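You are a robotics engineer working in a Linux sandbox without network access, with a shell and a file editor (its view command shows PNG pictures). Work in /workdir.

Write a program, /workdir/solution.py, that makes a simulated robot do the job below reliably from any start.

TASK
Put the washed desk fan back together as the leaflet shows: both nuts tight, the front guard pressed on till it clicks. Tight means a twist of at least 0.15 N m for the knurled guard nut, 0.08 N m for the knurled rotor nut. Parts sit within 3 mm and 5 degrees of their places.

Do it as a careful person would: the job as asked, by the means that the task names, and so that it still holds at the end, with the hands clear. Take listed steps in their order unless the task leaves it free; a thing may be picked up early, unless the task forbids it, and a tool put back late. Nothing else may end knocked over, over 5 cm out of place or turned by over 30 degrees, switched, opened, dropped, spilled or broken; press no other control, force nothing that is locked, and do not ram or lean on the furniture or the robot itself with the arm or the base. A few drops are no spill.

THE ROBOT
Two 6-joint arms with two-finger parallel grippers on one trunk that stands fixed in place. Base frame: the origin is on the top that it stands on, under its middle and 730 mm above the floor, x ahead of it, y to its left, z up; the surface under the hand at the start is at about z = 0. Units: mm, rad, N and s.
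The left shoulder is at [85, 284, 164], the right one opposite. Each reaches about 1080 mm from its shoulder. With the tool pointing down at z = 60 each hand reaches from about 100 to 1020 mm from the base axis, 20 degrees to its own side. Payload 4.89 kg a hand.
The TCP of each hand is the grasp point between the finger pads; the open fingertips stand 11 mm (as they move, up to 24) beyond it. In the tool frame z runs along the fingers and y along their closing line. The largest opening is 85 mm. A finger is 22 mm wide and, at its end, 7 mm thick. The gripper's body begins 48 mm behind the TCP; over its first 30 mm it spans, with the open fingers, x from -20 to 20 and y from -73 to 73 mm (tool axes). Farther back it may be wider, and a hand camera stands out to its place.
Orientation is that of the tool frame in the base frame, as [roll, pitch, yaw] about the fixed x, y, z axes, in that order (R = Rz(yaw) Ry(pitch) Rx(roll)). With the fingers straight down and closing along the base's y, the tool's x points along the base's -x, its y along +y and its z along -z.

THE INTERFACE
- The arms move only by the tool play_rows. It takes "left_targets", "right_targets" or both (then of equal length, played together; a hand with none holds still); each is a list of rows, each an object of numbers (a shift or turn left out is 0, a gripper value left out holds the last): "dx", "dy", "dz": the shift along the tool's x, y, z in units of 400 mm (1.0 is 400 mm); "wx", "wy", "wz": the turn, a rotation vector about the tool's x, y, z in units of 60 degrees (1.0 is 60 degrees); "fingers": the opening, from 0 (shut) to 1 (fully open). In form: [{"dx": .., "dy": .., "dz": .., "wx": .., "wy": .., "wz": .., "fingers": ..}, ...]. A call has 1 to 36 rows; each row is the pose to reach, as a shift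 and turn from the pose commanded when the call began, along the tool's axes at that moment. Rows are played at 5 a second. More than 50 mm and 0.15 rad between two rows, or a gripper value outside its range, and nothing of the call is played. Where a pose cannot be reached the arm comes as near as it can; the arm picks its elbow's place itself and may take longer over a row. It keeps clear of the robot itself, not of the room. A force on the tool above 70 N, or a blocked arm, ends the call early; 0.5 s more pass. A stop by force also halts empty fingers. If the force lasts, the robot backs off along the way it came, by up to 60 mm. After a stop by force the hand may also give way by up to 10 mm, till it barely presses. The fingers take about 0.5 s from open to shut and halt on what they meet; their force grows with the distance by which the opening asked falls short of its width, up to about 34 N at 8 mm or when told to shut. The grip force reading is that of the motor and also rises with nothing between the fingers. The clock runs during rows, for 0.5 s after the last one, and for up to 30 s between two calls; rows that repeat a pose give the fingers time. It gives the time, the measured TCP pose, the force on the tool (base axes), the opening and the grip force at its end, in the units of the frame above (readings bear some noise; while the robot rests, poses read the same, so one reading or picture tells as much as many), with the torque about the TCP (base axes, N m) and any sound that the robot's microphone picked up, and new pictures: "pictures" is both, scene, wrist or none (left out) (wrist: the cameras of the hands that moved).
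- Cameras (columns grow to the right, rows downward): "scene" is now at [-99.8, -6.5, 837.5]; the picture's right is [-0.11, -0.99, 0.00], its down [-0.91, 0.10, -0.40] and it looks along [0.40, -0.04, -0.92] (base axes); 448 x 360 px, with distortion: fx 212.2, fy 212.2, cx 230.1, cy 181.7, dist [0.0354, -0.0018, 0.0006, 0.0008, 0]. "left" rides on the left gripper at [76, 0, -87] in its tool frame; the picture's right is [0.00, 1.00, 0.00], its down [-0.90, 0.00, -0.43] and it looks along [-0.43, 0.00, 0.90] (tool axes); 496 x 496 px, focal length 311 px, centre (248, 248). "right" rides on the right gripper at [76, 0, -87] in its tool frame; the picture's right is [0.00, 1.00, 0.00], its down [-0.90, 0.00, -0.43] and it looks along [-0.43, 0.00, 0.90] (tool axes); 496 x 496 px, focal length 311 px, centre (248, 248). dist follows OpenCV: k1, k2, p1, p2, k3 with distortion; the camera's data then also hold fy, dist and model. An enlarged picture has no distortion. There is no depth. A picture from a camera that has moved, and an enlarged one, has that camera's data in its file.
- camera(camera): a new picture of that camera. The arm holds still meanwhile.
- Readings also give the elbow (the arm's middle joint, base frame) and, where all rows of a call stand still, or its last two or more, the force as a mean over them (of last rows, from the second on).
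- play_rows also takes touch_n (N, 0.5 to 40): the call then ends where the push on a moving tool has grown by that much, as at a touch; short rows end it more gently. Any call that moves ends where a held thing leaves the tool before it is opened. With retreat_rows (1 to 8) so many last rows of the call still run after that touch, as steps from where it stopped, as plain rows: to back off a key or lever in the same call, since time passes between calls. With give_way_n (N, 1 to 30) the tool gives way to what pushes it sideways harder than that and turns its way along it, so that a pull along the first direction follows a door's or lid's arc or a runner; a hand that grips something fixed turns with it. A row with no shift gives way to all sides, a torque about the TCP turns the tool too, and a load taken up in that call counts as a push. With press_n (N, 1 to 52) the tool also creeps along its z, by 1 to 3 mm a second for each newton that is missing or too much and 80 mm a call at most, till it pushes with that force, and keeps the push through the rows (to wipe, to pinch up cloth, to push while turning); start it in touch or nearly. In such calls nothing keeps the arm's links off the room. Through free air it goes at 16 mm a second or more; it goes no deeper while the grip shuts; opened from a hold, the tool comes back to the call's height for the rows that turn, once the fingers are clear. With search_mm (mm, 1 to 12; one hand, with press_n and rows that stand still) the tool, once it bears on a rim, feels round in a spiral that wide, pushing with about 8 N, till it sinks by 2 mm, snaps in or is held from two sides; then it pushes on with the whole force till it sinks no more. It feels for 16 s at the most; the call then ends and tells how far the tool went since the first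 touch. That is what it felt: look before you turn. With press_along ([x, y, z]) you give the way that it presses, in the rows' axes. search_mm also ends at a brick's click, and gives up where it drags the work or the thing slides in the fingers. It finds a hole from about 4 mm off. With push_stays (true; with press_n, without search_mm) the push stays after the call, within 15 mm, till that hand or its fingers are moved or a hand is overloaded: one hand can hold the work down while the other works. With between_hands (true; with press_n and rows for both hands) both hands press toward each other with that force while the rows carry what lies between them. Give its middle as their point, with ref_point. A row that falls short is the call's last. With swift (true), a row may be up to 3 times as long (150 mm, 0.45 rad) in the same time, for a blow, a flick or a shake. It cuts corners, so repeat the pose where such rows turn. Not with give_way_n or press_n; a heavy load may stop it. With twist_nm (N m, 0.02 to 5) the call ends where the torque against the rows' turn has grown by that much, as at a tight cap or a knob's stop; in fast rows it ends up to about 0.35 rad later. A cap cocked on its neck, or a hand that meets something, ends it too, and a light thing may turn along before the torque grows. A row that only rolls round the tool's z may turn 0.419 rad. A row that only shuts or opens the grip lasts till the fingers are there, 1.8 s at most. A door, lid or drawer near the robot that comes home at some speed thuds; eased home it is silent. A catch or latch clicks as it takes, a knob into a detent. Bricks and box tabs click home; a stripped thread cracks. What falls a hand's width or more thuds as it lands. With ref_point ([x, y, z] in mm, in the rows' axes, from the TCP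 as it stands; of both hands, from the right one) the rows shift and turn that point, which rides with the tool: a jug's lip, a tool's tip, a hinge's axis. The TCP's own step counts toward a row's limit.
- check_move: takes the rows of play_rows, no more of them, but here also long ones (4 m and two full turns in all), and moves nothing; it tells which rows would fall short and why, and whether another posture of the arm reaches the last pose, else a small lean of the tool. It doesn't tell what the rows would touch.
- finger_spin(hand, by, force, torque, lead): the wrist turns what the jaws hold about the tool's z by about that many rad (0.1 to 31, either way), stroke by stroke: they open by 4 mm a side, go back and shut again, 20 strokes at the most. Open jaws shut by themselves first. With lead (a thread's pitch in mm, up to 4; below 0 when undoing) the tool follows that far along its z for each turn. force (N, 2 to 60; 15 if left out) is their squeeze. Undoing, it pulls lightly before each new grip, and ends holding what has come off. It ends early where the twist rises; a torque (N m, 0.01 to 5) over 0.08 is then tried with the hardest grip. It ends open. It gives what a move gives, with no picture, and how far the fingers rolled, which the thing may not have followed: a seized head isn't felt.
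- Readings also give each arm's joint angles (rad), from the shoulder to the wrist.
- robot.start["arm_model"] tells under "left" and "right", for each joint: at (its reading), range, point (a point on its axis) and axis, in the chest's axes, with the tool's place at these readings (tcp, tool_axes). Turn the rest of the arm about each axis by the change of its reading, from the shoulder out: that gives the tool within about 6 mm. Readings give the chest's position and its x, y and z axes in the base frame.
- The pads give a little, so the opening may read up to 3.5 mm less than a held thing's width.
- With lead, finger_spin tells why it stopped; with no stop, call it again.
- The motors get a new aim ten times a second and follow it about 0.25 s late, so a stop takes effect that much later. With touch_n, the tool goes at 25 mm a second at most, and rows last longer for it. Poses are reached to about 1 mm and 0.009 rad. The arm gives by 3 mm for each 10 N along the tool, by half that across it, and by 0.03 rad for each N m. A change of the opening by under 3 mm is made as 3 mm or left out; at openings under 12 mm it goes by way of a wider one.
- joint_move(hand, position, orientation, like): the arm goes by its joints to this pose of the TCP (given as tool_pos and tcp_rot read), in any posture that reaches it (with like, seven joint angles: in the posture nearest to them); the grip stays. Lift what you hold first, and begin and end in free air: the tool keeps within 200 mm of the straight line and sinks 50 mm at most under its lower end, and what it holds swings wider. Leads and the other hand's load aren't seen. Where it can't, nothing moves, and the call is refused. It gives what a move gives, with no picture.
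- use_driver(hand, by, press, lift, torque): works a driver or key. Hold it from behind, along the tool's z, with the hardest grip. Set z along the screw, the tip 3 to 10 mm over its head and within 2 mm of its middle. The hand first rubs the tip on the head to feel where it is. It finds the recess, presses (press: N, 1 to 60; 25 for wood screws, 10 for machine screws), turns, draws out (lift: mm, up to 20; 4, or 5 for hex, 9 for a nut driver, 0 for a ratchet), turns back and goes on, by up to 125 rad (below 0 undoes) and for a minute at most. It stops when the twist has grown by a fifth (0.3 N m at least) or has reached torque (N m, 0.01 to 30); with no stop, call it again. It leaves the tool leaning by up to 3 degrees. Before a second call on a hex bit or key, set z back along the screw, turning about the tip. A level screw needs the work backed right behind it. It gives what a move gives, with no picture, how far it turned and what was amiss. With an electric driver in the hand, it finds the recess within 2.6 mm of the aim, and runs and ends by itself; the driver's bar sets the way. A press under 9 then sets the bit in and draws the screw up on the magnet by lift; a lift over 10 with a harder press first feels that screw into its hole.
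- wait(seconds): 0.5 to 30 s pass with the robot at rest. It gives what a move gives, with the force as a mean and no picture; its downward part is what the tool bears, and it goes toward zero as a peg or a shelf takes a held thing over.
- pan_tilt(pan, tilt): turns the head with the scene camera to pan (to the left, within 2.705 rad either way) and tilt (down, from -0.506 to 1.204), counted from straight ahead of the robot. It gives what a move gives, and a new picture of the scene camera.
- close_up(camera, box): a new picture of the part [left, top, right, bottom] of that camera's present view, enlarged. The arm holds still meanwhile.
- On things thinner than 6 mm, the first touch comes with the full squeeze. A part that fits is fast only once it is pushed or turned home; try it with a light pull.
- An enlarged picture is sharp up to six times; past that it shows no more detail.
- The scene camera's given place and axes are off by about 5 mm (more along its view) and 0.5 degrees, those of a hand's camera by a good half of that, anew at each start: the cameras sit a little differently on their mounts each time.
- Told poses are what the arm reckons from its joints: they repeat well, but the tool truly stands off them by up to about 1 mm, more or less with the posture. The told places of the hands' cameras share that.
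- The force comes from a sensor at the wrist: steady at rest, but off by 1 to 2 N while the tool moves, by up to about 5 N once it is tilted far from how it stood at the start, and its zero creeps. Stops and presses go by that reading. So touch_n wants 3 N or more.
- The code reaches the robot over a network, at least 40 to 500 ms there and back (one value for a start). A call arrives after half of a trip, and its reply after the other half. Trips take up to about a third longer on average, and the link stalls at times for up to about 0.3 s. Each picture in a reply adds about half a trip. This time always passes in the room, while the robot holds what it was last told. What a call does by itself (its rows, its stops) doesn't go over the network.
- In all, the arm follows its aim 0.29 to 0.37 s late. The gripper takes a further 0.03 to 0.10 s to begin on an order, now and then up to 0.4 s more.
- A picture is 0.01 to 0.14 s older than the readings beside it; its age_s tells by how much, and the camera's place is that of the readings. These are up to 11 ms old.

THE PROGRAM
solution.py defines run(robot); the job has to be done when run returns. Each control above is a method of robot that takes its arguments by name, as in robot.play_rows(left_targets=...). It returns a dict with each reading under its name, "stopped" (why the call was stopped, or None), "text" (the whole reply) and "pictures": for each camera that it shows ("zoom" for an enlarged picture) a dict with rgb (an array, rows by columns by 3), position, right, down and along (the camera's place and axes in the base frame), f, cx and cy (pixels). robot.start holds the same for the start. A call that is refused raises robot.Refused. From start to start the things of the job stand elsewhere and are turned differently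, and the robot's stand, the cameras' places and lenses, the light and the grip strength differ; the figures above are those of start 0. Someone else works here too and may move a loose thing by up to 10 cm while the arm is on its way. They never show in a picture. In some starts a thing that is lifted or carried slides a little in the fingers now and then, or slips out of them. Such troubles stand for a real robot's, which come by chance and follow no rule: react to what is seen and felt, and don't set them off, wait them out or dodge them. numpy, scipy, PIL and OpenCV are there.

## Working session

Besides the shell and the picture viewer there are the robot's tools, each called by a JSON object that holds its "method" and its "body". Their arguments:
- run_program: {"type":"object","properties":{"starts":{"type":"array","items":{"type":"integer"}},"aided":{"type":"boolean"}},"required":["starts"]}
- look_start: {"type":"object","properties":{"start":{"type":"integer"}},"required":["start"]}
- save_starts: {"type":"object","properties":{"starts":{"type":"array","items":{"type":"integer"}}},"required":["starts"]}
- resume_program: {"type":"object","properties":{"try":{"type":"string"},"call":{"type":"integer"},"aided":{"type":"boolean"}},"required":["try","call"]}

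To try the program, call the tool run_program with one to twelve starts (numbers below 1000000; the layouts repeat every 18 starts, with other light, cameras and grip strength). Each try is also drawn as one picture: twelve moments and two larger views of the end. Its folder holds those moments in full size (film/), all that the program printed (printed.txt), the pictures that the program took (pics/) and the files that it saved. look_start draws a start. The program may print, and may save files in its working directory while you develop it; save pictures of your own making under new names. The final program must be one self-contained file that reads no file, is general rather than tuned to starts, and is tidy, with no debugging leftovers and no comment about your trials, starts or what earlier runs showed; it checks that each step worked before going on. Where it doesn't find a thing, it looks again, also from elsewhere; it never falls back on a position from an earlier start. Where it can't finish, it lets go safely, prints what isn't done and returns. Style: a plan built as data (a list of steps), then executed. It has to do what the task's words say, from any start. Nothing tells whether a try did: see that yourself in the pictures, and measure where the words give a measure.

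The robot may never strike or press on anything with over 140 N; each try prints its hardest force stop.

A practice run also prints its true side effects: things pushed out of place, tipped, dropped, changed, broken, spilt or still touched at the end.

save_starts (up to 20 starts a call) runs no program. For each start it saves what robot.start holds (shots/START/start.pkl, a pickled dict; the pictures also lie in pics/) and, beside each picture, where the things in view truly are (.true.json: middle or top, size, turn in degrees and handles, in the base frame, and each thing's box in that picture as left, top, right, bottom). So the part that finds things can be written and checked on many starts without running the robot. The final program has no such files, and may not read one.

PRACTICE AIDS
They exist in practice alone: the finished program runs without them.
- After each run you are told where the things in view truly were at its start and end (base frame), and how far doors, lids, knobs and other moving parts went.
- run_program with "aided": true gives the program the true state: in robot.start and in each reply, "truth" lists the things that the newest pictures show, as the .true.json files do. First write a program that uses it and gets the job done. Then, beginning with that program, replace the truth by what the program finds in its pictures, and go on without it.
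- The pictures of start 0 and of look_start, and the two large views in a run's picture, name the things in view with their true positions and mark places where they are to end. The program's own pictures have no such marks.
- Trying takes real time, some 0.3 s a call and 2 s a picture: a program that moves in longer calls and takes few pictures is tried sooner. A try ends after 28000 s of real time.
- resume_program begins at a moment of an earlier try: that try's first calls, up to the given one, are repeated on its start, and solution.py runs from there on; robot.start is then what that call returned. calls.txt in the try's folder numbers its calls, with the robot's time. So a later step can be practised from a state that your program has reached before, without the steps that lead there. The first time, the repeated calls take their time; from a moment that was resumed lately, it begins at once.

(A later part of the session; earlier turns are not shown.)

{"method": "run_program", "body": {"starts": [27,28,29,30,31,32,33,34,35], "aided": true}}

```text
start 27: the program ran to its end; ended at 8 s after 10 calls; force stops 0; side effects: none; picture: runs/016_start27/film.png
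truly, at the start (base frame, mm): desk fan stand middle [359.0, 13.0, 83.0], turned -104.0 degrees; white back guard middle [341.0, 199.0, 20.0], turned -89.0 degrees; fan rotor middle [426.0, -425.0, 13.0], turned -80.0 degrees; knurled guard nut middle [181.0, 294.0, 7.0], turned -95.0 degrees; knurled rotor nut middle [383.0, 398.0, 10.0], turned 125.0 degrees; blue front guard middle [428.0, -197.0, 30.0], turned -103.0 degrees; leaflet middle [625.0, 197.0, 133.0], turned -88.0 degrees; domino middle [630.0, -265.0, 4.0], turned 10.0 degrees; harmonica middle [590.0, -415.0, 11.0], turned -98.0 degrees; domino middle [650.0, -200.0, 4.0], turned -69.0 degrees; domino middle [690.0, -245.0, 4.0], turned -20.0 degrees; pack of cards middle [680.0, -380.0, 10.0], turned -78.0 degrees; domino middle [705.0, -310.0, 4.0], turned 5.0 degrees; domino middle [645.0, -130.0, 4.0], turned -122.0 degrees; domino middle [705.0, -185.0, 4.0], turned -104.0 degrees; succulent middle [675.0, -500.0, 53.0], turned -90.0 degrees
truly, at the end (base frame, mm): desk fan stand middle [359.0, 13.0, 83.0], turned -104.0 degrees; white back guard middle [341.0, 199.0, 20.0], turned -89.0 degrees; fan rotor middle [426.0, -425.0, 13.0], turned -80.0 degrees; knurled guard nut middle [181.0, 294.0, 7.0], turned -95.0 degrees; knurled rotor nut middle [383.0, 398.0, 10.0], turned 125.0 degrees; blue front guard middle [428.0, -197.0, 30.0], turned -103.0 degrees; leaflet middle [625.0, 197.0, 133.0], turned -88.0 degrees; harmonica middle [590.0, -415.0, 11.0], turned -98.0 degrees; domino middle [630.0, -265.0, 4.0], turned 10.0 degrees
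[1] t=0.9 left move at [566.9 279.1 370.1] err [-0.3 -0.1  0.1] rot [-3.14  0.    3.14] F [0.3, 0.0, -0.1] T [0.0, 0.05, 0.0] open 85.2 0.0 stopped None
[2] t=3.0 left move at [359.8 309.8 349.8] err [-0.2 -0.2 -0.2] rot [ 3.14 -0.44 -3.14] F [0.0, -0.6, 1.0] T [0.09, -0.02, -0.02] open 85.2 0.0 stopped None
[3] t=4.2 right move at [ 531.5 -276.4  370.4] err [-0.3  0.   0.4] rot [ 3.14  0.   -3.14] F [-0.2, 0.4, 0.0] T [-0.06, -0.02, -0.01] open 85.2 0.1 stopped None
[4] t=6.1 right move at [ 360.3 -309.7  350.1] err [0.3 0.3 0.1] rot [ 3.14 -0.44  3.14] F [0.0, 0.5, 0.2] T [-0.06, -0.03, 0.02] open 85.2 0.1 stopped None

start 28: the program ran to its end; ended at 11 s after 10 calls; force stops 0; side effects: none; picture: runs/016_start28/film.png
truly, at the start (base frame, mm): desk fan stand middle [208.0, 6.0, 83.0], turned -20.0 degrees; white back guard middle [288.0, 207.0, 20.0], turned -88.0 degrees; fan rotor middle [373.0, -414.0, 13.0], turned -79.0 degrees; knurled rotor nut middle [332.0, 353.0, 10.0], turned 40.0 degrees; blue front guard middle [184.0, -204.0, 30.0], turned -94.0 degrees; leaflet middle [511.0, 231.0, 133.0], turned -84.0 degrees; domino middle [530.0, -265.0, 4.0], turned 10.0 degrees; domino middle [550.0, -200.0, 4.0], turned -69.0 degrees; domino middle [590.0, -245.0, 4.0], turned -20.0 degrees; domino middle [605.0, -185.0, 4.0], turned -104.0 degrees; domino middle [545.0, -130.0, 4.0], turned -122.0 degrees; domino middle [605.0, -310.0, 4.0], turned 5.0 degrees; pack of cards middle [580.0, -380.0, 10.0], turned -78.0 degrees; domino middle [600.0, -115.0, 4.0], turned -82.0 degrees; harmonica middle [490.0, -415.0, 11.0], turned -98.0 degrees; succulent middle [575.0, -500.0, 53.0], turned -90.0 degrees
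truly, at the end (base frame, mm): desk fan stand middle [208.0, 6.0, 83.0], turned -20.0 degrees; white back guard middle [288.0, 207.0, 20.0], turned -88.0 degrees; fan rotor middle [373.0, -414.0, 13.0], turned -79.0 degrees; knurled guard nut middle [97.0, 305.0, 7.0], turned -62.0 degrees; knurled rotor nut middle [332.0, 353.0, 10.0], turned 40.0 degrees; blue front guard middle [184.0, -204.0, 30.0], turned -94.0 degrees; leaflet middle [511.0, 231.0, 133.0], turned -84.0 degrees; harmonica middle [490.0, -415.0, 11.0], turned -98.0 degrees; domino middle [530.0, -265.0, 4.0], turned 10.0 degrees; domino middle [550.0, -200.0, 4.0], turned -69.0 degrees; pack of cards middle [580.0, -380.0, 10.0], turned -78.0 degrees; domino middle [590.0, -245.0, 4.0], turned -20.0 degrees; domino middle [605.0, -310.0, 4.0], turned 5.0 degrees; nail brush middle [545.0, 505.0, 17.0], turned -10.0 degrees; succulent middle [575.0, -500.0, 53.0], turned -90.0 degrees; domino middle [545.0, -130.0, 4.0], turned -122.0 degrees
[1] t=1.2 left move at [527.5 191.6 370.1] err [-0.2 -0.1  0.1] rot [-3.14  0.    3.14] F [0.0, 0.0, -0.3] T [0.01, 0.0, 0.0] open 85.2 0.1 stopped None
[2] t=3.5 left move at [359.7 309.5 349.6] err [-0.3 -0.5 -0.4] rot [ 3.14 -0.43 -3.14] F [0.6, -0.2, 0.2] T [0.01, 0.05, 0.0] open 85.2 0.1 stopped None
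[3] t=4.8 right move at [ 505.6 -242.   370. ] err [-0.7  0.1  0. ] rot [3.14 0.   3.14] F [0.1, 0.1, -0.5] T [-0.01, 0.0, -0.01] open 85.2 0.1 stopped None
[4] t=7.0 right move at [ 359.9 -309.9  350.2] err [-0.1  0.1  0.2] rot [ 3.14 -0.44  3.14] F [0.3, 0.9, 0.2] T [-0.1, 0.03, 0.1] open 85.2 0.1 stopped None

start 29: the program ran to its end; ended at 10 s after 10 calls; force stops 0; side effects: none; picture: runs/016_start29/film.png
truly, at the start (base frame, mm): desk fan stand middle [256.0, 64.0, 83.0], turned 177.0 degrees; white back guard middle [185.0, 237.0, 20.0], turned -92.0 degrees; fan rotor middle [299.0, -370.0, 13.0], turned 175.0 degrees; knurled rotor nut middle [267.0, 386.0, 10.0], turned -75.0 degrees; blue front guard middle [172.0, -139.0, 30.0], turned -99.0 degrees; leaflet middle [461.0, 255.0, 133.0], turned -95.0 degrees; domino middle [540.0, -195.0, 4.0], turned -20.0 degrees; domino middle [555.0, -135.0, 4.0], turned -104.0 degrees; domino middle [500.0, -150.0, 4.0], turned -69.0 degrees; domino middle [480.0, -215.0, 4.0], turned 10.0 degrees; domino middle [495.0, -80.0, 4.0], turned -122.0 degrees; domino middle [555.0, -260.0, 4.0], turned 5.0 degrees; domino middle [550.0, -65.0, 4.0], turned -82.0 degrees; pack of cards middle [530.0, -330.0, 10.0], turned -78.0 degrees; harmonica middle [440.0, -365.0, 11.0], turned -98.0 degrees; nail brush middle [495.0, 555.0, 17.0], turned -10.0 degrees
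truly, at the end (base frame, mm): desk fan stand middle [256.0, 64.0, 83.0], turned 177.0 degrees; white back guard middle [185.0, 237.0, 20.0], turned -92.0 degrees; fan rotor middle [299.0, -370.0, 13.0], turned 175.0 degrees; knurled guard nut middle [177.0, 434.0, 7.0], turned -12.0 degrees; knurled rotor nut middle [267.0, 386.0, 10.0], turned -75.0 degrees; blue front guard middle [172.0, -139.0, 30.0], turned -99.0 degrees; leaflet middle [461.0, 255.0, 133.0], turned -95.0 degrees; harmonica middle [440.0, -365.0, 11.0], turned -98.0 degrees; domino middle [480.0, -215.0, 4.0], turned 10.0 degrees; pack of cards middle [530.0, -330.0, 10.0], turned -78.0 degrees; succulent middle [525.0, -450.0, 53.0], turned -90.0 degrees; domino middle [555.0, -260.0, 4.0], turned 5.0 degrees; domino middle [500.0, -150.0, 4.0], turned -69.0 degrees; domino middle [540.0, -195.0, 4.0], turned -20.0 degrees; nail brush middle [495.0, 555.0, 17.0], turned -10.0 degrees; stand fan plug middle [599.0, -640.0, 190.0], turned -90.0 degrees
[1] t=1.0 left move at [472.7 302.  370.1] err [0.  0.2 0.1] rot [ 3.14  0.   -3.14] F [-0.7, 0.1, -0.1] T [-0.02, -0.1, -0.01] open 85.1 0.1 stopped None
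[2] t=2.9 left move at [359.8 309.8 350.3] err [-0.2 -0.2  0.3] rot [-3.14 -0.44  3.14] F [1.0, 0.8, -0.4] T [-0.11, 0.16, 0.05] open 85.1 0.0 stopped None
[3] t=4.0 right move at [ 536.6 -163.9  370.1] err [-0.4  0.   0.1] rot [-3.14  0.   -3.14] F [0.3, -0.7, -0.7] T [0.1, 0.05, 0.01] open 85.1 0.0 stopped None
[4] t=6.3 right move at [ 360.1 -310.2  350.5] err [ 0.1 -0.2  0.5] rot [ 3.14 -0.44  3.14] F [1.3, -1.0, 1.0] T [0.23, 0.13, -0.07] open 85.1 0.0 stopped None

start 30: the program ran to its end; ended at 9 s after 10 calls; force stops 0; side effects: none; picture: runs/016_start30/film.png
truly, at the start (base frame, mm): desk fan stand middle [355.0, 61.0, 83.0], turned -106.0 degrees; white back guard middle [257.0, 256.0, 20.0], turned -91.0 degrees; fan rotor middle [290.0, -368.0, 13.0], turned 136.0 degrees; knurled guard nut middle [268.0, 391.0, 7.0], turned -62.0 degrees; knurled rotor nut middle [379.0, 419.0, 10.0], turned -68.0 degrees; blue front guard middle [300.0, -139.0, 30.0], turned -85.0 degrees; domino middle [580.0, -215.0, 4.0], turned 10.0 degrees; domino middle [640.0, -195.0, 4.0], turned -20.0 degrees; domino middle [600.0, -150.0, 4.0], turned -69.0 degrees; domino middle [655.0, -260.0, 4.0], turned 5.0 degrees; domino middle [655.0, -135.0, 4.0], turned -104.0 degrees; pack of cards middle [630.0, -330.0, 10.0], turned -78.0 degrees; domino middle [595.0, -80.0, 4.0], turned -122.0 degrees; leaflet middle [566.0, 242.0, 133.0], turned -89.0 degrees; harmonica middle [540.0, -365.0, 11.0], turned -98.0 degrees; domino middle [650.0, -65.0, 4.0], turned -82.0 degrees
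truly, at the end (base frame, mm): desk fan stand middle [355.0, 61.0, 83.0], turned -106.0 degrees; white back guard middle [257.0, 256.0, 20.0], turned -91.0 degrees; fan rotor middle [290.0, -368.0, 13.0], turned 136.0 degrees; knurled guard nut middle [268.0, 391.0, 7.0], turned -62.0 degrees; knurled rotor nut middle [379.0, 419.0, 10.0], turned -68.0 degrees; blue front guard middle [300.0, -139.0, 30.0], turned -85.0 degrees; leaflet middle [566.0, 242.0, 133.0], turned -89.0 degrees; harmonica middle [540.0, -365.0, 11.0], turned -98.0 degrees; domino middle [580.0, -215.0, 4.0], turned 10.0 degrees; pack of cards middle [630.0, -330.0, 10.0], turned -78.0 degrees; succulent middle [625.0, -450.0, 53.0], turned -90.0 degrees
[1] t=0.9 left move at [593.5 399.4 369.6] err [-0.4 -0.1 -0.4] rot [-3.14  0.    3.14] F [-0.3, -0.1, 0.4] T [0.0, -0.04, 0.0] open 85.1 0.1 stopped None
[2] t=3.2 left move at [359.8 310.2 350.3] err [-0.2  0.2  0.3] rot [-3.14 -0.44 -3.14] F [0.1, 0.0, -0.1] T [0.01, -0.02, -0.03] open 85.1 0.0 stopped None
[3] t=4.6 right move at [ 582.3 -210.5  369.8] err [-0.4 -0.2 -0.2] rot [-3.14  0.   -3.14] F [0.7, -0.1, -0.4] T [0.04, 0.09, 0.0] open 85.1 0.1 stopped None
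[4] t=6.9 right move at [ 359.8 -310.   350.3] err [-0.2  0.   0.3] rot [ 3.14 -0.44  3.14] F [0.9, -0.5, 0.6] T [0.15, 0.13, -0.03] open 85.1 0.2 stopped None

start 31: the program ran to its end; ended at 9 s after 10 calls; force stops 0; side effects: none; picture: runs/016_start31/film.png
truly, at the start (base frame, mm): desk fan stand middle [315.0, 53.0, 83.0], turned -79.0 degrees; white back guard middle [234.0, 263.0, 20.0], turned -94.0 degrees; fan rotor middle [314.0, -345.0, 13.0], turned -113.0 degrees; knurled guard nut middle [302.0, 404.0, 7.0], turned 165.0 degrees; knurled rotor nut middle [392.0, 419.0, 10.0], turned -78.0 degrees; blue front guard middle [279.0, -136.0, 30.0], turned -1.0 degrees; leaflet middle [529.0, 274.0, 133.0], turned -90.0 degrees; domino middle [600.0, -150.0, 4.0], turned -69.0 degrees; domino middle [595.0, -80.0, 4.0], turned -122.0 degrees; domino middle [580.0, -215.0, 4.0], turned 10.0 degrees; domino middle [640.0, -195.0, 4.0], turned -20.0 degrees; domino middle [655.0, -135.0, 4.0], turned -104.0 degrees; domino middle [650.0, -65.0, 4.0], turned -82.0 degrees; domino middle [655.0, -260.0, 4.0], turned 5.0 degrees; nail brush middle [595.0, 555.0, 17.0], turned -10.0 degrees; pack of cards middle [630.0, -330.0, 10.0], turned -78.0 degrees
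truly, at the end (base frame, mm): desk fan stand middle [315.0, 53.0, 83.0], turned -79.0 degrees; white back guard middle [234.0, 263.0, 20.0], turned -94.0 degrees; fan rotor middle [314.0, -345.0, 13.0], turned -113.0 degrees; knurled guard nut middle [302.0, 404.0, 7.0], turned 165.0 degrees; knurled rotor nut middle [392.0, 419.0, 10.0], turned -78.0 degrees; blue front guard middle [279.0, -136.0, 30.0], turned -1.0 degrees; leaflet middle [529.0, 274.0, 133.0], turned -90.0 degrees; harmonica middle [540.0, -365.0, 11.0], turned -98.0 degrees; domino middle [580.0, -215.0, 4.0], turned 10.0 degrees; pack of cards middle [630.0, -330.0, 10.0], turned -78.0 degrees; succulent middle [625.0, -450.0, 53.0], turned -90.0 degrees; domino middle [600.0, -150.0, 4.0], turned -69.0 degrees
[1] t=1.0 left move at [533.9 366.7 370.2] err [-0.2  0.   0.2] rot [-3.14 -0.   -3.14] F [0.0, -0.1, 0.2] T [0.01, 0.0, -0.01] open 85.2 0.1 stopped None
[2] t=3.0 left move at [359.8 309.9 350.1] err [-0.2 -0.1  0.1] rot [ 3.14 -0.44  3.14] F [2.0, -1.0, 1.2] T [0.09, 0.2, -0.06] open 85.2 0.0 stopped None
[3] t=4.0 right move at [ 542.8 -140.4  369.8] err [-0.2  0.1 -0.2] rot [ 3.14  0.   -3.14] F [0.3, 0.0, -0.6] T [-0.01, 0.03, 0.01] open 85.2 0.0 stopped None
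[4] t=6.5 right move at [ 360.1 -309.3  349.8] err [ 0.1  0.7 -0.2] rot [-3.14 -0.44  3.14] F [0.4, -0.2, 0.9] T [-0.04, -0.05, -0.05] open 85.2 0.0 stopped None

start 32: the program ran to its end; ended at 10 s after 10 calls; force stops 0; side effects: none; picture: runs/016_start32/film.png
truly, at the start (base frame, mm): desk fan stand middle [290.0, 103.0, 83.0], turned -84.0 degrees; white back guard middle [233.0, 303.0, 20.0], turned -89.0 degrees; fan rotor middle [245.0, -348.0, 13.0], turned -3.0 degrees; knurled guard nut middle [245.0, 432.0, 7.0], turned 8.0 degrees; knurled rotor nut middle [329.0, 477.0, 10.0], turned -122.0 degrees; blue front guard middle [184.0, -108.0, 30.0], turned -72.0 degrees; domino middle [545.0, -30.0, 4.0], turned -122.0 degrees; domino middle [600.0, -15.0, 4.0], turned -82.0 degrees; domino middle [550.0, -100.0, 4.0], turned -69.0 degrees; domino middle [605.0, -85.0, 4.0], turned -104.0 degrees; domino middle [590.0, -145.0, 4.0], turned -20.0 degrees; domino middle [530.0, -165.0, 4.0], turned 10.0 degrees; domino middle [605.0, -210.0, 4.0], turned 5.0 degrees; pack of cards middle [580.0, -280.0, 10.0], turned -78.0 degrees; leaflet middle [504.0, 285.0, 133.0], turned -94.0 degrees; nail brush middle [545.0, 605.0, 17.0], turned -10.0 degrees
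truly, at the end (base frame, mm): desk fan stand middle [290.0, 103.0, 83.0], turned -84.0 degrees; white back guard middle [233.0, 303.0, 20.0], turned -89.0 degrees; fan rotor middle [245.0, -348.0, 13.0], turned -3.0 degrees; knurled guard nut middle [245.0, 432.0, 7.0], turned 8.0 degrees; knurled rotor nut middle [329.0, 477.0, 10.0], turned -122.0 degrees; blue front guard middle [184.0, -108.0, 30.0], turned -72.0 degrees; leaflet middle [504.0, 285.0, 133.0], turned -94.0 degrees; harmonica middle [490.0, -315.0, 11.0], turned -98.0 degrees; succulent middle [575.0, -400.0, 53.0], turned -90.0 degrees; pack of cards middle [580.0, -280.0, 10.0], turned -78.0 degrees; domino middle [530.0, -165.0, 4.0], turned 10.0 degrees; stand fan plug middle [649.0, -590.0, 190.0], turned -90.0 degrees; domino middle [605.0, -210.0, 4.0], turned 5.0 degrees; domino middle [590.0, -145.0, 4.0], turned -20.0 degrees; domino middle [550.0, -100.0, 4.0], turned -69.0 degrees
[1] t=0.9 left move at [280.7 593.8 370.4] err [-0.2  0.   0.4] rot [3.14 0.   3.14] F [-0.5, 0.3, -0.9] T [-0.03, -0.08, 0.01] open 85.2 0.1 stopped None
[2] t=3.5 left move at [360.3 310.3 349.8] err [ 0.3  0.3 -0.2] rot [ 3.14 -0.44 -3.14] F [-2.2, 0.0, 0.6] T [0.01, -0.34, 0.01] open 85.2 0.0 stopped None
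[3] t=4.6 right move at [559.9 -31.5 369.6] err [-0.1  0.1 -0.4] rot [3.14 0.   3.14] F [-0.5, 0.1, -0.4] T [0.02, -0.06, 0.0] open 85.2 0.1 stopped None
[4] t=7.3 right move at [ 360.1 -310.   349.8] err [ 0.1  0.  -0.2] rot [-3.14 -0.44 -3.14] F [-0.1, -1.6, -0.4] T [0.24, 0.0, -0.12] open 85.2 0.0 stopped None

start 33: the program ran to its end; ended at 12 s after 10 calls; force stops 0; side effects: none; picture: runs/016_start33/film.png
truly, at the start (base frame, mm): desk fan stand middle [380.0, -6.0, 83.0], turned -89.0 degrees; white back guard middle [335.0, 210.0, 20.0], turned -92.0 degrees; fan rotor middle [341.0, -449.0, 13.0], turned 180.0 degrees; knurled guard nut middle [198.0, 329.0, 7.0], turned -61.0 degrees; knurled rotor nut middle [399.0, 378.0, 10.0], turned -102.0 degrees; blue front guard middle [363.0, -219.0, 30.0], turned -103.0 degrees; leaflet middle [613.0, 216.0, 133.0], turned -93.0 degrees; domino middle [630.0, -265.0, 4.0], turned 10.0 degrees; domino middle [650.0, -200.0, 4.0], turned -69.0 degrees; harmonica middle [590.0, -415.0, 11.0], turned -98.0 degrees; domino middle [645.0, -130.0, 4.0], turned -122.0 degrees; domino middle [690.0, -245.0, 4.0], turned -20.0 degrees; domino middle [705.0, -185.0, 4.0], turned -104.0 degrees; domino middle [705.0, -310.0, 4.0], turned 5.0 degrees; pack of cards middle [680.0, -380.0, 10.0], turned -78.0 degrees; domino middle [700.0, -115.0, 4.0], turned -82.0 degrees
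truly, at the end (base frame, mm): desk fan stand middle [380.0, -6.0, 83.0], turned -89.0 degrees; white back guard middle [335.0, 210.0, 20.0], turned -92.0 degrees; fan rotor middle [341.0, -449.0, 13.0], turned 180.0 degrees; knurled guard nut middle [198.0, 329.0, 7.0], turned -61.0 degrees; knurled rotor nut middle [399.0, 378.0, 10.0], turned -102.0 degrees; blue front guard middle [363.0, -219.0, 30.0], turned -103.0 degrees; leaflet middle [613.0, 216.0, 133.0], turned -93.0 degrees; harmonica middle [590.0, -415.0, 11.0], turned -98.0 degrees; domino middle [630.0, -265.0, 4.0], turned 10.0 degrees
[1] t=1.2 left move at [507.7 238.6 369.5] err [-0.1  0.1 -0.5] rot [ 3.14  0.   -3.14] F [0.1, 0.9, -0.1] T [-0.12, 0.02, -0.01] open 85.3 0.0 stopped None
[2] t=3.5 left move at [359.8 310.1 350. ] err [-0.2  0.1  0. ] rot [-3.14 -0.44  3.14] F [-2.1, -0.5, -0.1] T [0.1, -0.24, 0.02] open 85.3 0.1 stopped None
[3] t=4.9 right move at [ 503.4 -246.7  369.7] err [-0.6  0.1 -0.3] rot [ 3.14  0.   -3.14] F [-0.5, -0.6, -0.4] T [0.11, -0.06, 0.01] open 85.3 0.0 stopped None
[4] t=7.1 right move at [ 359.7 -309.6  350.9] err [-0.3  0.4  0.9] rot [ 3.14 -0.43  3.14] F [-0.3, -1.6, 0.3] T [0.21, -0.06, -0.02] open 85.3 0.1 stopped None

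start 34: the program ran to its end; ended at 8 s after 10 calls; force stops 0; side effects: none; picture: runs/016_start34/film.png
truly, at the start (base frame, mm): desk fan stand middle [328.0, 10.0, 83.0], turned 81.0 degrees; white back guard middle [343.0, 206.0, 20.0], turned -88.0 degrees; fan rotor middle [423.0, -383.0, 13.0], turned 73.0 degrees; knurled guard nut middle [222.0, 347.0, 7.0], turned -118.0 degrees; knurled rotor nut middle [440.0, 351.0, 10.0], turned -82.0 degrees; blue front guard middle [317.0, -182.0, 30.0], turned -83.0 degrees; leaflet middle [601.0, 184.0, 133.0], turned -98.0 degrees; nail brush middle [645.0, 505.0, 17.0], turned -10.0 degrees; domino middle [630.0, -265.0, 4.0], turned 10.0 degrees; domino middle [650.0, -200.0, 4.0], turned -69.0 degrees; domino middle [645.0, -130.0, 4.0], turned -122.0 degrees; domino middle [690.0, -245.0, 4.0], turned -20.0 degrees; domino middle [705.0, -185.0, 4.0], turned -104.0 degrees; domino middle [700.0, -115.0, 4.0], turned -82.0 degrees; harmonica middle [590.0, -415.0, 11.0], turned -98.0 degrees; domino middle [705.0, -310.0, 4.0], turned 5.0 degrees
truly, at the end (base frame, mm): desk fan stand middle [328.0, 10.0, 83.0], turned 81.0 degrees; white back guard middle [343.0, 206.0, 20.0], turned -88.0 degrees; fan rotor middle [423.0, -383.0, 13.0], turned 73.0 degrees; knurled guard nut middle [222.0, 347.0, 7.0], turned -118.0 degrees; knurled rotor nut middle [440.0, 351.0, 10.0], turned -82.0 degrees; blue front guard middle [317.0, -182.0, 30.0], turned -83.0 degrees; leaflet middle [601.0, 184.0, 133.0], turned -98.0 degrees; harmonica middle [590.0, -415.0, 11.0], turned -98.0 degrees; domino middle [630.0, -265.0, 4.0], turned 10.0 degrees
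[1] t=1.2 left move at [579.  296.1 369.9] err [-0.4 -0.1 -0.1] rot [-3.14  0.   -3.14] F [0.1, -0.1, -0.4] T [0.01, 0.02, -0.01] open 85.2 0.0 stopped None
[2] t=3.3 left move at [360.3 310.2 350.1] err [0.3 0.2 0.1] rot [ 3.14 -0.44 -3.14] F [0.4, 0.8, -0.3] T [-0.08, 0.13, 0.05] open 85.2 0.0 stopped None
[3] t=4.2 right move at [ 519.9 -210.9  369.7] err [ 0.  -0.1 -0.3] rot [3.14 0.   3.14] F [0.2, 0.0, -0.5] T [0.0, 0.02, -0.02] open 85.2 0.0 stopped None
[4] t=6.1 right move at [ 360.  -310.3  350.3] err [ 0.  -0.3  0.3] rot [ 3.14 -0.44 -3.14] F [0.0, 1.4, -2.1] T [-0.19, 0.11, 0.08] open 85.2 0.1 stopped None

start 35: the program ran to its end; ended at 13 s after 10 calls; force stops 0; side effects: none; picture: runs/016_start35/film.png
truly, at the start (base frame, mm): desk fan stand middle [368.0, -11.0, 83.0], turned 144.0 degrees; white back guard middle [360.0, 199.0, 20.0], turned -82.0 degrees; fan rotor middle [442.0, -453.0, 13.0], turned -55.0 degrees; knurled guard nut middle [255.0, 343.0, 7.0], turned -66.0 degrees; knurled rotor nut middle [417.0, 358.0, 10.0], turned -48.0 degrees; blue front guard middle [440.0, -237.0, 30.0], turned 86.0 degrees; leaflet middle [613.0, 140.0, 133.0], turned -90.0 degrees; domino middle [630.0, -265.0, 4.0], turned 10.0 degrees; domino middle [650.0, -200.0, 4.0], turned -69.0 degrees; domino middle [645.0, -130.0, 4.0], turned -122.0 degrees; domino middle [690.0, -245.0, 4.0], turned -20.0 degrees; domino middle [705.0, -185.0, 4.0], turned -104.0 degrees; harmonica middle [590.0, -415.0, 11.0], turned -98.0 degrees; domino middle [705.0, -310.0, 4.0], turned 5.0 degrees; domino middle [700.0, -115.0, 4.0], turned -82.0 degrees; pack of cards middle [680.0, -380.0, 10.0], turned -78.0 degrees
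truly, at the end (base frame, mm): desk fan stand middle [368.0, -11.0, 83.0], turned 144.0 degrees; white back guard middle [360.0, 199.0, 20.0], turned -82.0 degrees; fan rotor middle [442.0, -453.0, 13.0], turned -55.0 degrees; knurled guard nut middle [255.0, 343.0, 7.0], turned -66.0 degrees; knurled rotor nut middle [417.0, 358.0, 10.0], turned -48.0 degrees; blue front guard middle [440.0, -237.0, 30.0], turned 86.0 degrees; leaflet middle [613.0, 140.0, 133.0], turned -90.0 degrees; harmonica middle [590.0, -415.0, 11.0], turned -98.0 degrees; domino middle [630.0, -265.0, 4.0], turned 10.0 degrees
[1] t=1.3 left move at [535.3 166.8 369.4] err [-0.6  0.4 -0.6] rot [-3.14  0.    3.14] F [0.6, -0.7, 0.2] T [0.11, 0.09, 0.0] open 85.1 0.1 stopped None
[2] t=3.8 left move at [359.8 309.4 350.5] err [-0.2 -0.6  0.5] rot [ 3.14 -0.44 -3.14] F [1.3, -0.8, -0.4] T [0.15, 0.22, -0.05] open 85.1 0.0 stopped None
[3] t=5.4 right move at [ 516.3 -219.2  369.8] err [-0.1  0.2 -0.2] rot [ 3.14  0.   -3.14] F [0.0, 0.3, -0.5] T [-0.05, 0.0, 0.0] open 85.1 0.1 stopped None
[4] t=7.7 right move at [ 360.2 -310.   350. ] err [0.2 0.  0. ] rot [ 3.14 -0.44  3.14] F [1.0, 0.1, 0.7] T [-0.01, 0.1, 0.0] open 85.1 0.0 stopped None
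```

```bash
cd /workdir; ls; ls dev runs; cat dev/lib0.py; cat dev/kin.py; cat dev/geo.py; cat mk.sh m.sh p.sh mont.py
```

```text
__pycache__
dev
m.sh
mk.sh
mont.py
p.sh
pics
runs
shots
solution.py
start0
tab.py
dev:
e1.py
e2.py
e3.py
e4.py
e5.py
e6.py
e7.py
e8.py
e9.py
geo.py
kin.py
lib0.py

runs:
002_start1
003_start0
004_start0
005_start5
006_start5
007_start5
008_start5
009_start5
010_start5
011_start5
012_start5
013_start5
014_start4
015_start18
015_start19
015_start20
015_start21
015_start22
015_start23
015_start24
015_start25
015_start26
016_start27
016_start28
016_start29
016_start30
016_start31
016_start32
016_start33
016_start34
016_start35
import numpy as np, pickle, cv2
from scipy.spatial.transform import Rotation as Rot
np.set_printoptions(precision=2,suppress=True,linewidth=200)
RD=np.diag([-1.,1.,-1.])
def down(yaw=0.,tilt=0.):
    return Rot.from_euler('z',yaw).as_matrix()@RD@Rot.from_euler('y',tilt).as_matrix()
class Rig:
    def __init__(s,robot):
        s.r=robot; s.last=dict(robot.start); s.log=[]; s.n=0
        s.cmd={h:s.pose(h) for h in('left','right')}
    def pose(s,h):
        return np.array(s.last[h+'_tool_pos'],float),Rot.from_euler('xyz',s.last[h+'_tcp_rot']).as_matrix()
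    def call(s,name,verbose=False,**k):
        r=getattr(s.r,name)(**k); s.n+=1
        s.last.update(r)
        s.log.append((s.n,name,k,r))
        if verbose: print('#',s.n,name,{a:b for a,b in k.items() if 'targets' not in a},'\n',r['text'])
        return r
    def rows(s,h,poses,fingers=None):
        p0,R0=s.cmd[h]; out=[]
        for p,R in poses:
            d=R0.T@(p-p0)/400; w=Rot.from_matrix(R0.T@R).as_rotvec()/(np.pi/3)
            row=dict(zip(('dx','dy','dz','wx','wy','wz'),map(float,[*d,*w])))
            if fingers is not None: row['fingers']=float(fingers)/85
            out.append(row)
        return out
    def line(s,a,p,R,step=40,turn=0.13):
        p0,R0=a; w=Rot.from_matrix(R0.T@R).as_rotvec()
        n=int(max(1,np.ceil(np.linalg.norm(p-p0)/step),np.ceil(np.linalg.norm(w)/turn)))
        return [(p0+(p-p0)*k/n,R0@Rot.from_rotvec(w*k/n).as_matrix()) for k in range(1,n+1)]
    def move(s,h,p=None,R=None,fingers=None,step=40,turn=0.13,hold=0,verbose=False,**k):
        p=s.cmd[h][0] if p is None else np.array(p,float); R=s.cmd[h][1] if R is None else R
        path=s.line(s.cmd[h],p,R,step,turn)+[(p,R)]*hold
        while path:
            part,path=path[:36],path[36:]
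            r=s.call('play_rows',verbose=verbose,**{h+'_targets':s.rows(h,part,fingers)},**k)
            m=s.pose(h)
            if r['stopped'] or 'press_n' in k:
                s.cmd[h]=m; break
            s.cmd[h]=part[-1]
            if np.linalg.norm(m[0]-part[-1][0])>5: 
                s.cmd[h]=m; raise RuntimeError('SHORT'+r['text'])
        s.say(h,'move',p)
        return r
    def say(s,h,tag,aim=None):
        m=s.pose(h); L=s.last
        print(f'[{s.n}] t={L["clock"]:.1f} {h} {tag} at',m[0],'err',None if aim is None else m[0]-aim,'rot',np.array(L[h+'_tcp_rot']),'F',L[h+'_force'],'T',L[h+'_torque'],'open',L[h+'_opening'],L[h+'_finger_force'],'stopped',L['stopped'])
    def check(s,h,p,R):
        return s.call('check_move',**{h+'_targets':s.rows(h,[(np.array(p,float),R)])})
    def zoom(s,cam,box): return s.call('close_up',camera=cam,box=[int(round(b)) for b in box])['pictures']['zoom']
    def snap(s,cam): return s.call('camera',camera=cam)['pictures'][cam]
    def zoom_at(s,h,P,half):
        p,R=s.pose(h); c=p+R@np.array([76,0,-87.]); d=R.T@(np.array(P,float)-c)
        z=d@[-.43,0,.903]; u=248+310.7*d[1]/z; v=248+310.7*(d@[-.903,0,-.43])/z; w=max(310.7*half/z,41)
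        u=np.clip(u,w,496-w); v=np.clip(v,w,496-w)
        return s.zoom(h,[u-w,v-w,u+w,v+w])
    def look_pose(s,P,dist,yaw,elev=np.pi/2):
        "tool pose whose camera looks at P from dist; elev = angle of the view below level"
        R=down(yaw,-(np.pi/2-elev)+np.arctan2(.43,.903))
        a=R@np.array([-.43,0,.903])
        return np.array(P,float)-a*dist-R@np.array([76,0,-87.]),R
    def truth(s):
        return {t['name']:t for t in s.last.get('truth',[])}
    def save(s): pickle.dump(s.log,open('log.pkl','wb'))
def short(r):
    skip=('left_joint','right_joint','left_elbow','right_elbow','chest','head pan','clock','left_t','right_t','left_f','right_f','left_o','right_o')
    return ' | '.join(l for l in r['text'].split('\n') if not l.startswith(skip))
def tt(g,*names):
    T=g.truth()
    for n in T:
        if any(k in n for k in names): print('   T',n,T[n]['centre'],T[n]['yaw'],T[n]['tilt'],T[n]['foot_top_z'],{k:v for k,v in T[n].items() if k not in('name','centre','size','yaw','tilt','foot_top_z')})
def hover(g,h,name,z,R,fingers):
    P=None
    for k in range(5):
        g.snap(h); T=g.truth()
        if name not in T: g.snap('scene'); T=g.truth()
        Q=np.array(T[name]['centre'])*[1,1,0]
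        if P is not None and np.linalg.norm(P-Q)<1.5: return Q
        P=Q; print('  hover',name,P); g.move(h,P+[0,0,z],R,fingers=fingers,hold=1)
    return P
import numpy as np
from scipy.spatial.transform import Rotation as Rot
Z=np.array([0,0,1.])
BASE={'left':np.array([60,420,164.]),'right':np.array([60,-420,164.])}
SIDE={'left':-1,'right':1}
def ik(h,p,R):
    B=BASE[h]; s=SIDE[h]; zt=R[:,2]
    W=p-242*zt; d=W-B; r=np.hypot(d[0],d[1])
    if r<135: return None
    psi=np.arctan2(d[1],d[0])-s*np.arcsin(134/r)
    e=np.array([np.cos(psi),np.sin(psi),0]); n=np.array([-e[1],e[0],0])
    d5=np.cross(zt,n); d5/=np.linalg.norm(d5)
    W2=W-100*d5; a=(W2-B)@e; b=W2[2]-B[2]; L=np.hypot(a,b)
    c=(L*L-425**2-392**2)/(2*425*392)
    if abs(c)>1: return None
    q4=np.arccos(c); q2=np.arctan2(a,b)-np.arctan2(392*np.sin(q4),425+392*c)
    q5=q2+q4+np.arctan2(d5[2],d5@e)
    q6=np.arccos(-s*(zt@n)*-1) 
    q7=s*np.arctan2(-R[:,1]@d5*-1,-R[:,0]@d5)
    return np.array([s*psi,q2,0,q4,q5,q6,q7])
import json,numpy as np
def cam(f):
    c=json.load(open(f)); return {k:(np.array(v) if isinstance(v,list) else v) for k,v in c.items()}
def ray(c,u,v): return c['along']+c['right']*(u-c['cx'])/c['f']+c['down']*(v-c['cy'])/c['f']
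def tri(obs):
    A=np.zeros((3,3));b=np.zeros(3)
    for c,u,v in obs:
        d=ray(c,u,v);d/=np.linalg.norm(d);M=np.eye(3)-np.outer(d,d);A+=M;b+=M@c['position']
    return np.linalg.solve(A,b)
def depth(c,P): return (P-c['position'])@c['along']
#!/bin/bash
cd /workdir; cat "$@" > solution.py; python3 -m py_compile solution.py
#!/bin/bash
# m.sh run cols scale first count
cd /workdir; d=$(ls -d runs/$1_* | head -1); f=($(ls $d/pics/*.png | grep -v '/000_')); echo ${#f[@]} pictures; python3 mont.py pics/a.png $2 $3 ${f[@]:${4:-0}:${5:-100}}
#!/bin/bash
cd /workdir; sed 's/stopped in row.*changed by as much as was asked.*/TOUCH/' runs/$1_*/printed.txt | cut -c1-${2:-260}
import sys
from PIL import Image, ImageDraw
def mont(out,files,cols=3,scale=1.0):
    ims=[Image.open(f).convert('RGB') for f in files]
    ims=[i.resize((int(i.width*scale),int(i.height*scale)),Image.LANCZOS) for i in ims]
    w=max(i.width for i in ims);h=max(i.height for i in ims)
    rows=(len(ims)+cols-1)//cols
    M=Image.new('RGB',(w*cols,h*rows))
    for k,i in enumerate(ims):
        M.paste(i,(k%cols*w,k//cols*h))
        ImageDraw.Draw(M).text((k%cols*w+3,k//cols*h+3),files[k].split('/')[-1],fill=(255,255,0))
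    M.save(out)
if __name__=='__main__':
    mont(sys.argv[1],sys.argv[4:],int(sys.argv[2]),float(sys.argv[3]))
```

```bash
cd /workdir; cat dev/e9.py; ls runs/015_start18 runs/015_start18/pics; cat shots/0/pics/*scene.true.json | head -150
```

```text
def run(robot):
    g=Rig(robot)
    try:
        for h,s in (('left',1),('right',-1)):
            p=g.cmd[h][0]; g.move(h,[p[0],p[1],370]); g.move(h,[360,s*310,350],down(0,0.44),hold=1)
        g.snap('left'); g.snap('right')
        r=g.call('pan_tilt',pan=0,tilt=1.15); c=r['pictures']['scene']
        def box(P,w):
            d=np.array(P)-c['position']; z=d@c['along']; u=c['cx']+c['f']*(d@c['right'])/z; v=c['cy']+c['f']*(d@c['down'])/z; a=c['f']*w/z
            return [u-a,v-a*.8,u+a,v+a*.8]
        g.zoom('scene',box([400,330,50],420)); g.zoom('scene',box([310,0,50],340)); g.zoom('scene',box([340,-350,0],380))
    finally: g.save()
runs/015_start18:
calls.txt
film
film.png
log.pkl
pics
printed.txt
solution.py

runs/015_start18/pics:
000_left.json
000_left.png
000_right.json
000_right.png
000_scene.json
000_scene.png
006_left.json
006_left.png
007_right.json
007_right.png
008_scene.json
008_scene.png
009_zoom.json
009_zoom.png
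010_zoom.json
010_zoom.png
011_zoom.json
011_zoom.png
{"time_s": 0.0, "things": [{"name": "desk fan stand", "centre": [326.0, 62.0, 83.0], "size": [130.0, 130.0, 165.0], "yaw": 120.0, "tilt": 0, "foot_top_z": [0.0, 165.0], "box": [190, 153, 221, 186]}, {"name": "white back guard", "centre": [265.0, 250.0, 20.0], "size": [171.0, 171.0, 40.0], "yaw": -90.0, "tilt": 0, "foot_top_z": [0.0, 40.0], "box": [138, 168, 182, 209]}, {"name": "fan rotor", "centre": [215.0, -360.0, 13.0], "size": [126.0, 137.0, 26.0], "yaw": -164.0, "tilt": 0, "foot_top_z": [0.0, 26.0], "box": [289, 171, 320, 201]}, {"name": "knurled guard nut", "centre": [119.0, 276.0, 7.0], "size": [48.0, 48.0, 13.0], "yaw": -124.0, "tilt": 0, "foot_top_z": [0.0, 13.0], "box": [156, 219, 160, 230]}, {"name": "knurled rotor nut", "centre": [269.0, 405.0, 10.0], "size": [32.0, 32.0, 20.0], "yaw": 94.0, "tilt": 0, "foot_top_z": [0.0, 20.0], "box": [119, 188, 128, 197]}, {"name": "blue front guard", "centre": [234.0, -133.0, 30.0], "size": [180.0, 180.0, 59.0], "yaw": -90.0, "tilt": 0, "foot_top_z": [0.0, 59.0], "box": [232, 168, 274, 209]}, {"name": "domino", "centre": [550.0, -150.0, 4.0], "size": [48.0, 24.0, 8.0], "yaw": -69.0, "tilt": 0, "foot_top_z": [0.0, 8.0], "box": [241, 124, 252, 132]}, {"name": "domino", "centre": [530.0, -215.0, 4.0], "size": [48.0, 24.0, 8.0], "yaw": 10.0, "tilt": 0, "foot_top_z": [0.0, 8.0], "box": [256, 125, 264, 135]}, {"name": "domino", "centre": [590.0, -195.0, 4.0], "size": [48.0, 24.0, 8.0], "yaw": -20.0, "tilt": 0, "foot_top_z": [0.0, 8.0], "box": [252, 116, 258, 125]}, {"name": "domino", "centre": [605.0, -135.0, 4.0], "size": [48.0, 24.0, 8.0], "yaw": -104.0, "tilt": 0, "foot_top_z": [0.0, 8.0], "box": [237, 116, 247, 122]}, {"name": "domino", "centre": [545.0, -80.0, 4.0], "size":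 [48.0, 24.0, 8.0], "yaw": -122.0, "tilt": 0, "foot_top_z": [0.0, 8.0], "box": [227, 126, 237, 133]}, {"name": "leaflet", "centre": [524.0, 255.0, 133.0], "size": [420.0, 193.0, 265.0], "yaw": -90.0, "tilt": 0, "foot_top_z": [0.0, 265.0], "box": [81, 80, 208, 161]}, {"name": "domino", "centre": [605.0, -260.0, 4.0], "size": [48.0, 24.0, 8.0], "yaw": 5.0, "tilt": 0, "foot_top_z": [0.0, 8.0], "box": [264, 112, 271, 121]}, {"name": "domino", "centre": [600.0, -65.0, 4.0], "size": [48.0, 24.0, 8.0], "yaw": -82.0, "tilt": 0, "foot_top_z": [0.0, 8.0], "box": [223, 118, 233, 124]}, {"name": "pack of cards", "centre": [580.0, -330.0, 10.0], "size": [66.0, 92.0, 19.0], "yaw": -78.0, "tilt": 0, "foot_top_z": [0.0, 19.0], "box": [272, 109, 293, 129]}, {"name": "harmonica", "centre": [490.0, -365.0, 11.0], "size": [102.0, 28.0, 21.0], "yaw": -98.0, "tilt": 0, "foot_top_z": [0.0, 21.0], "box": [283, 129, 304, 136]}]}
```

```bash
cd /workdir; python3 mont.py pics/a.png 3 1.0 runs/015_start18/pics/00[6-9]*.png runs/015_start18/pics/01*.png; python3 mont.py pics/b.png 3 1.0 runs/016_start28/pics/00[6-9]*.png runs/016_start28/pics/01*.png
```

```text
(no output)
```

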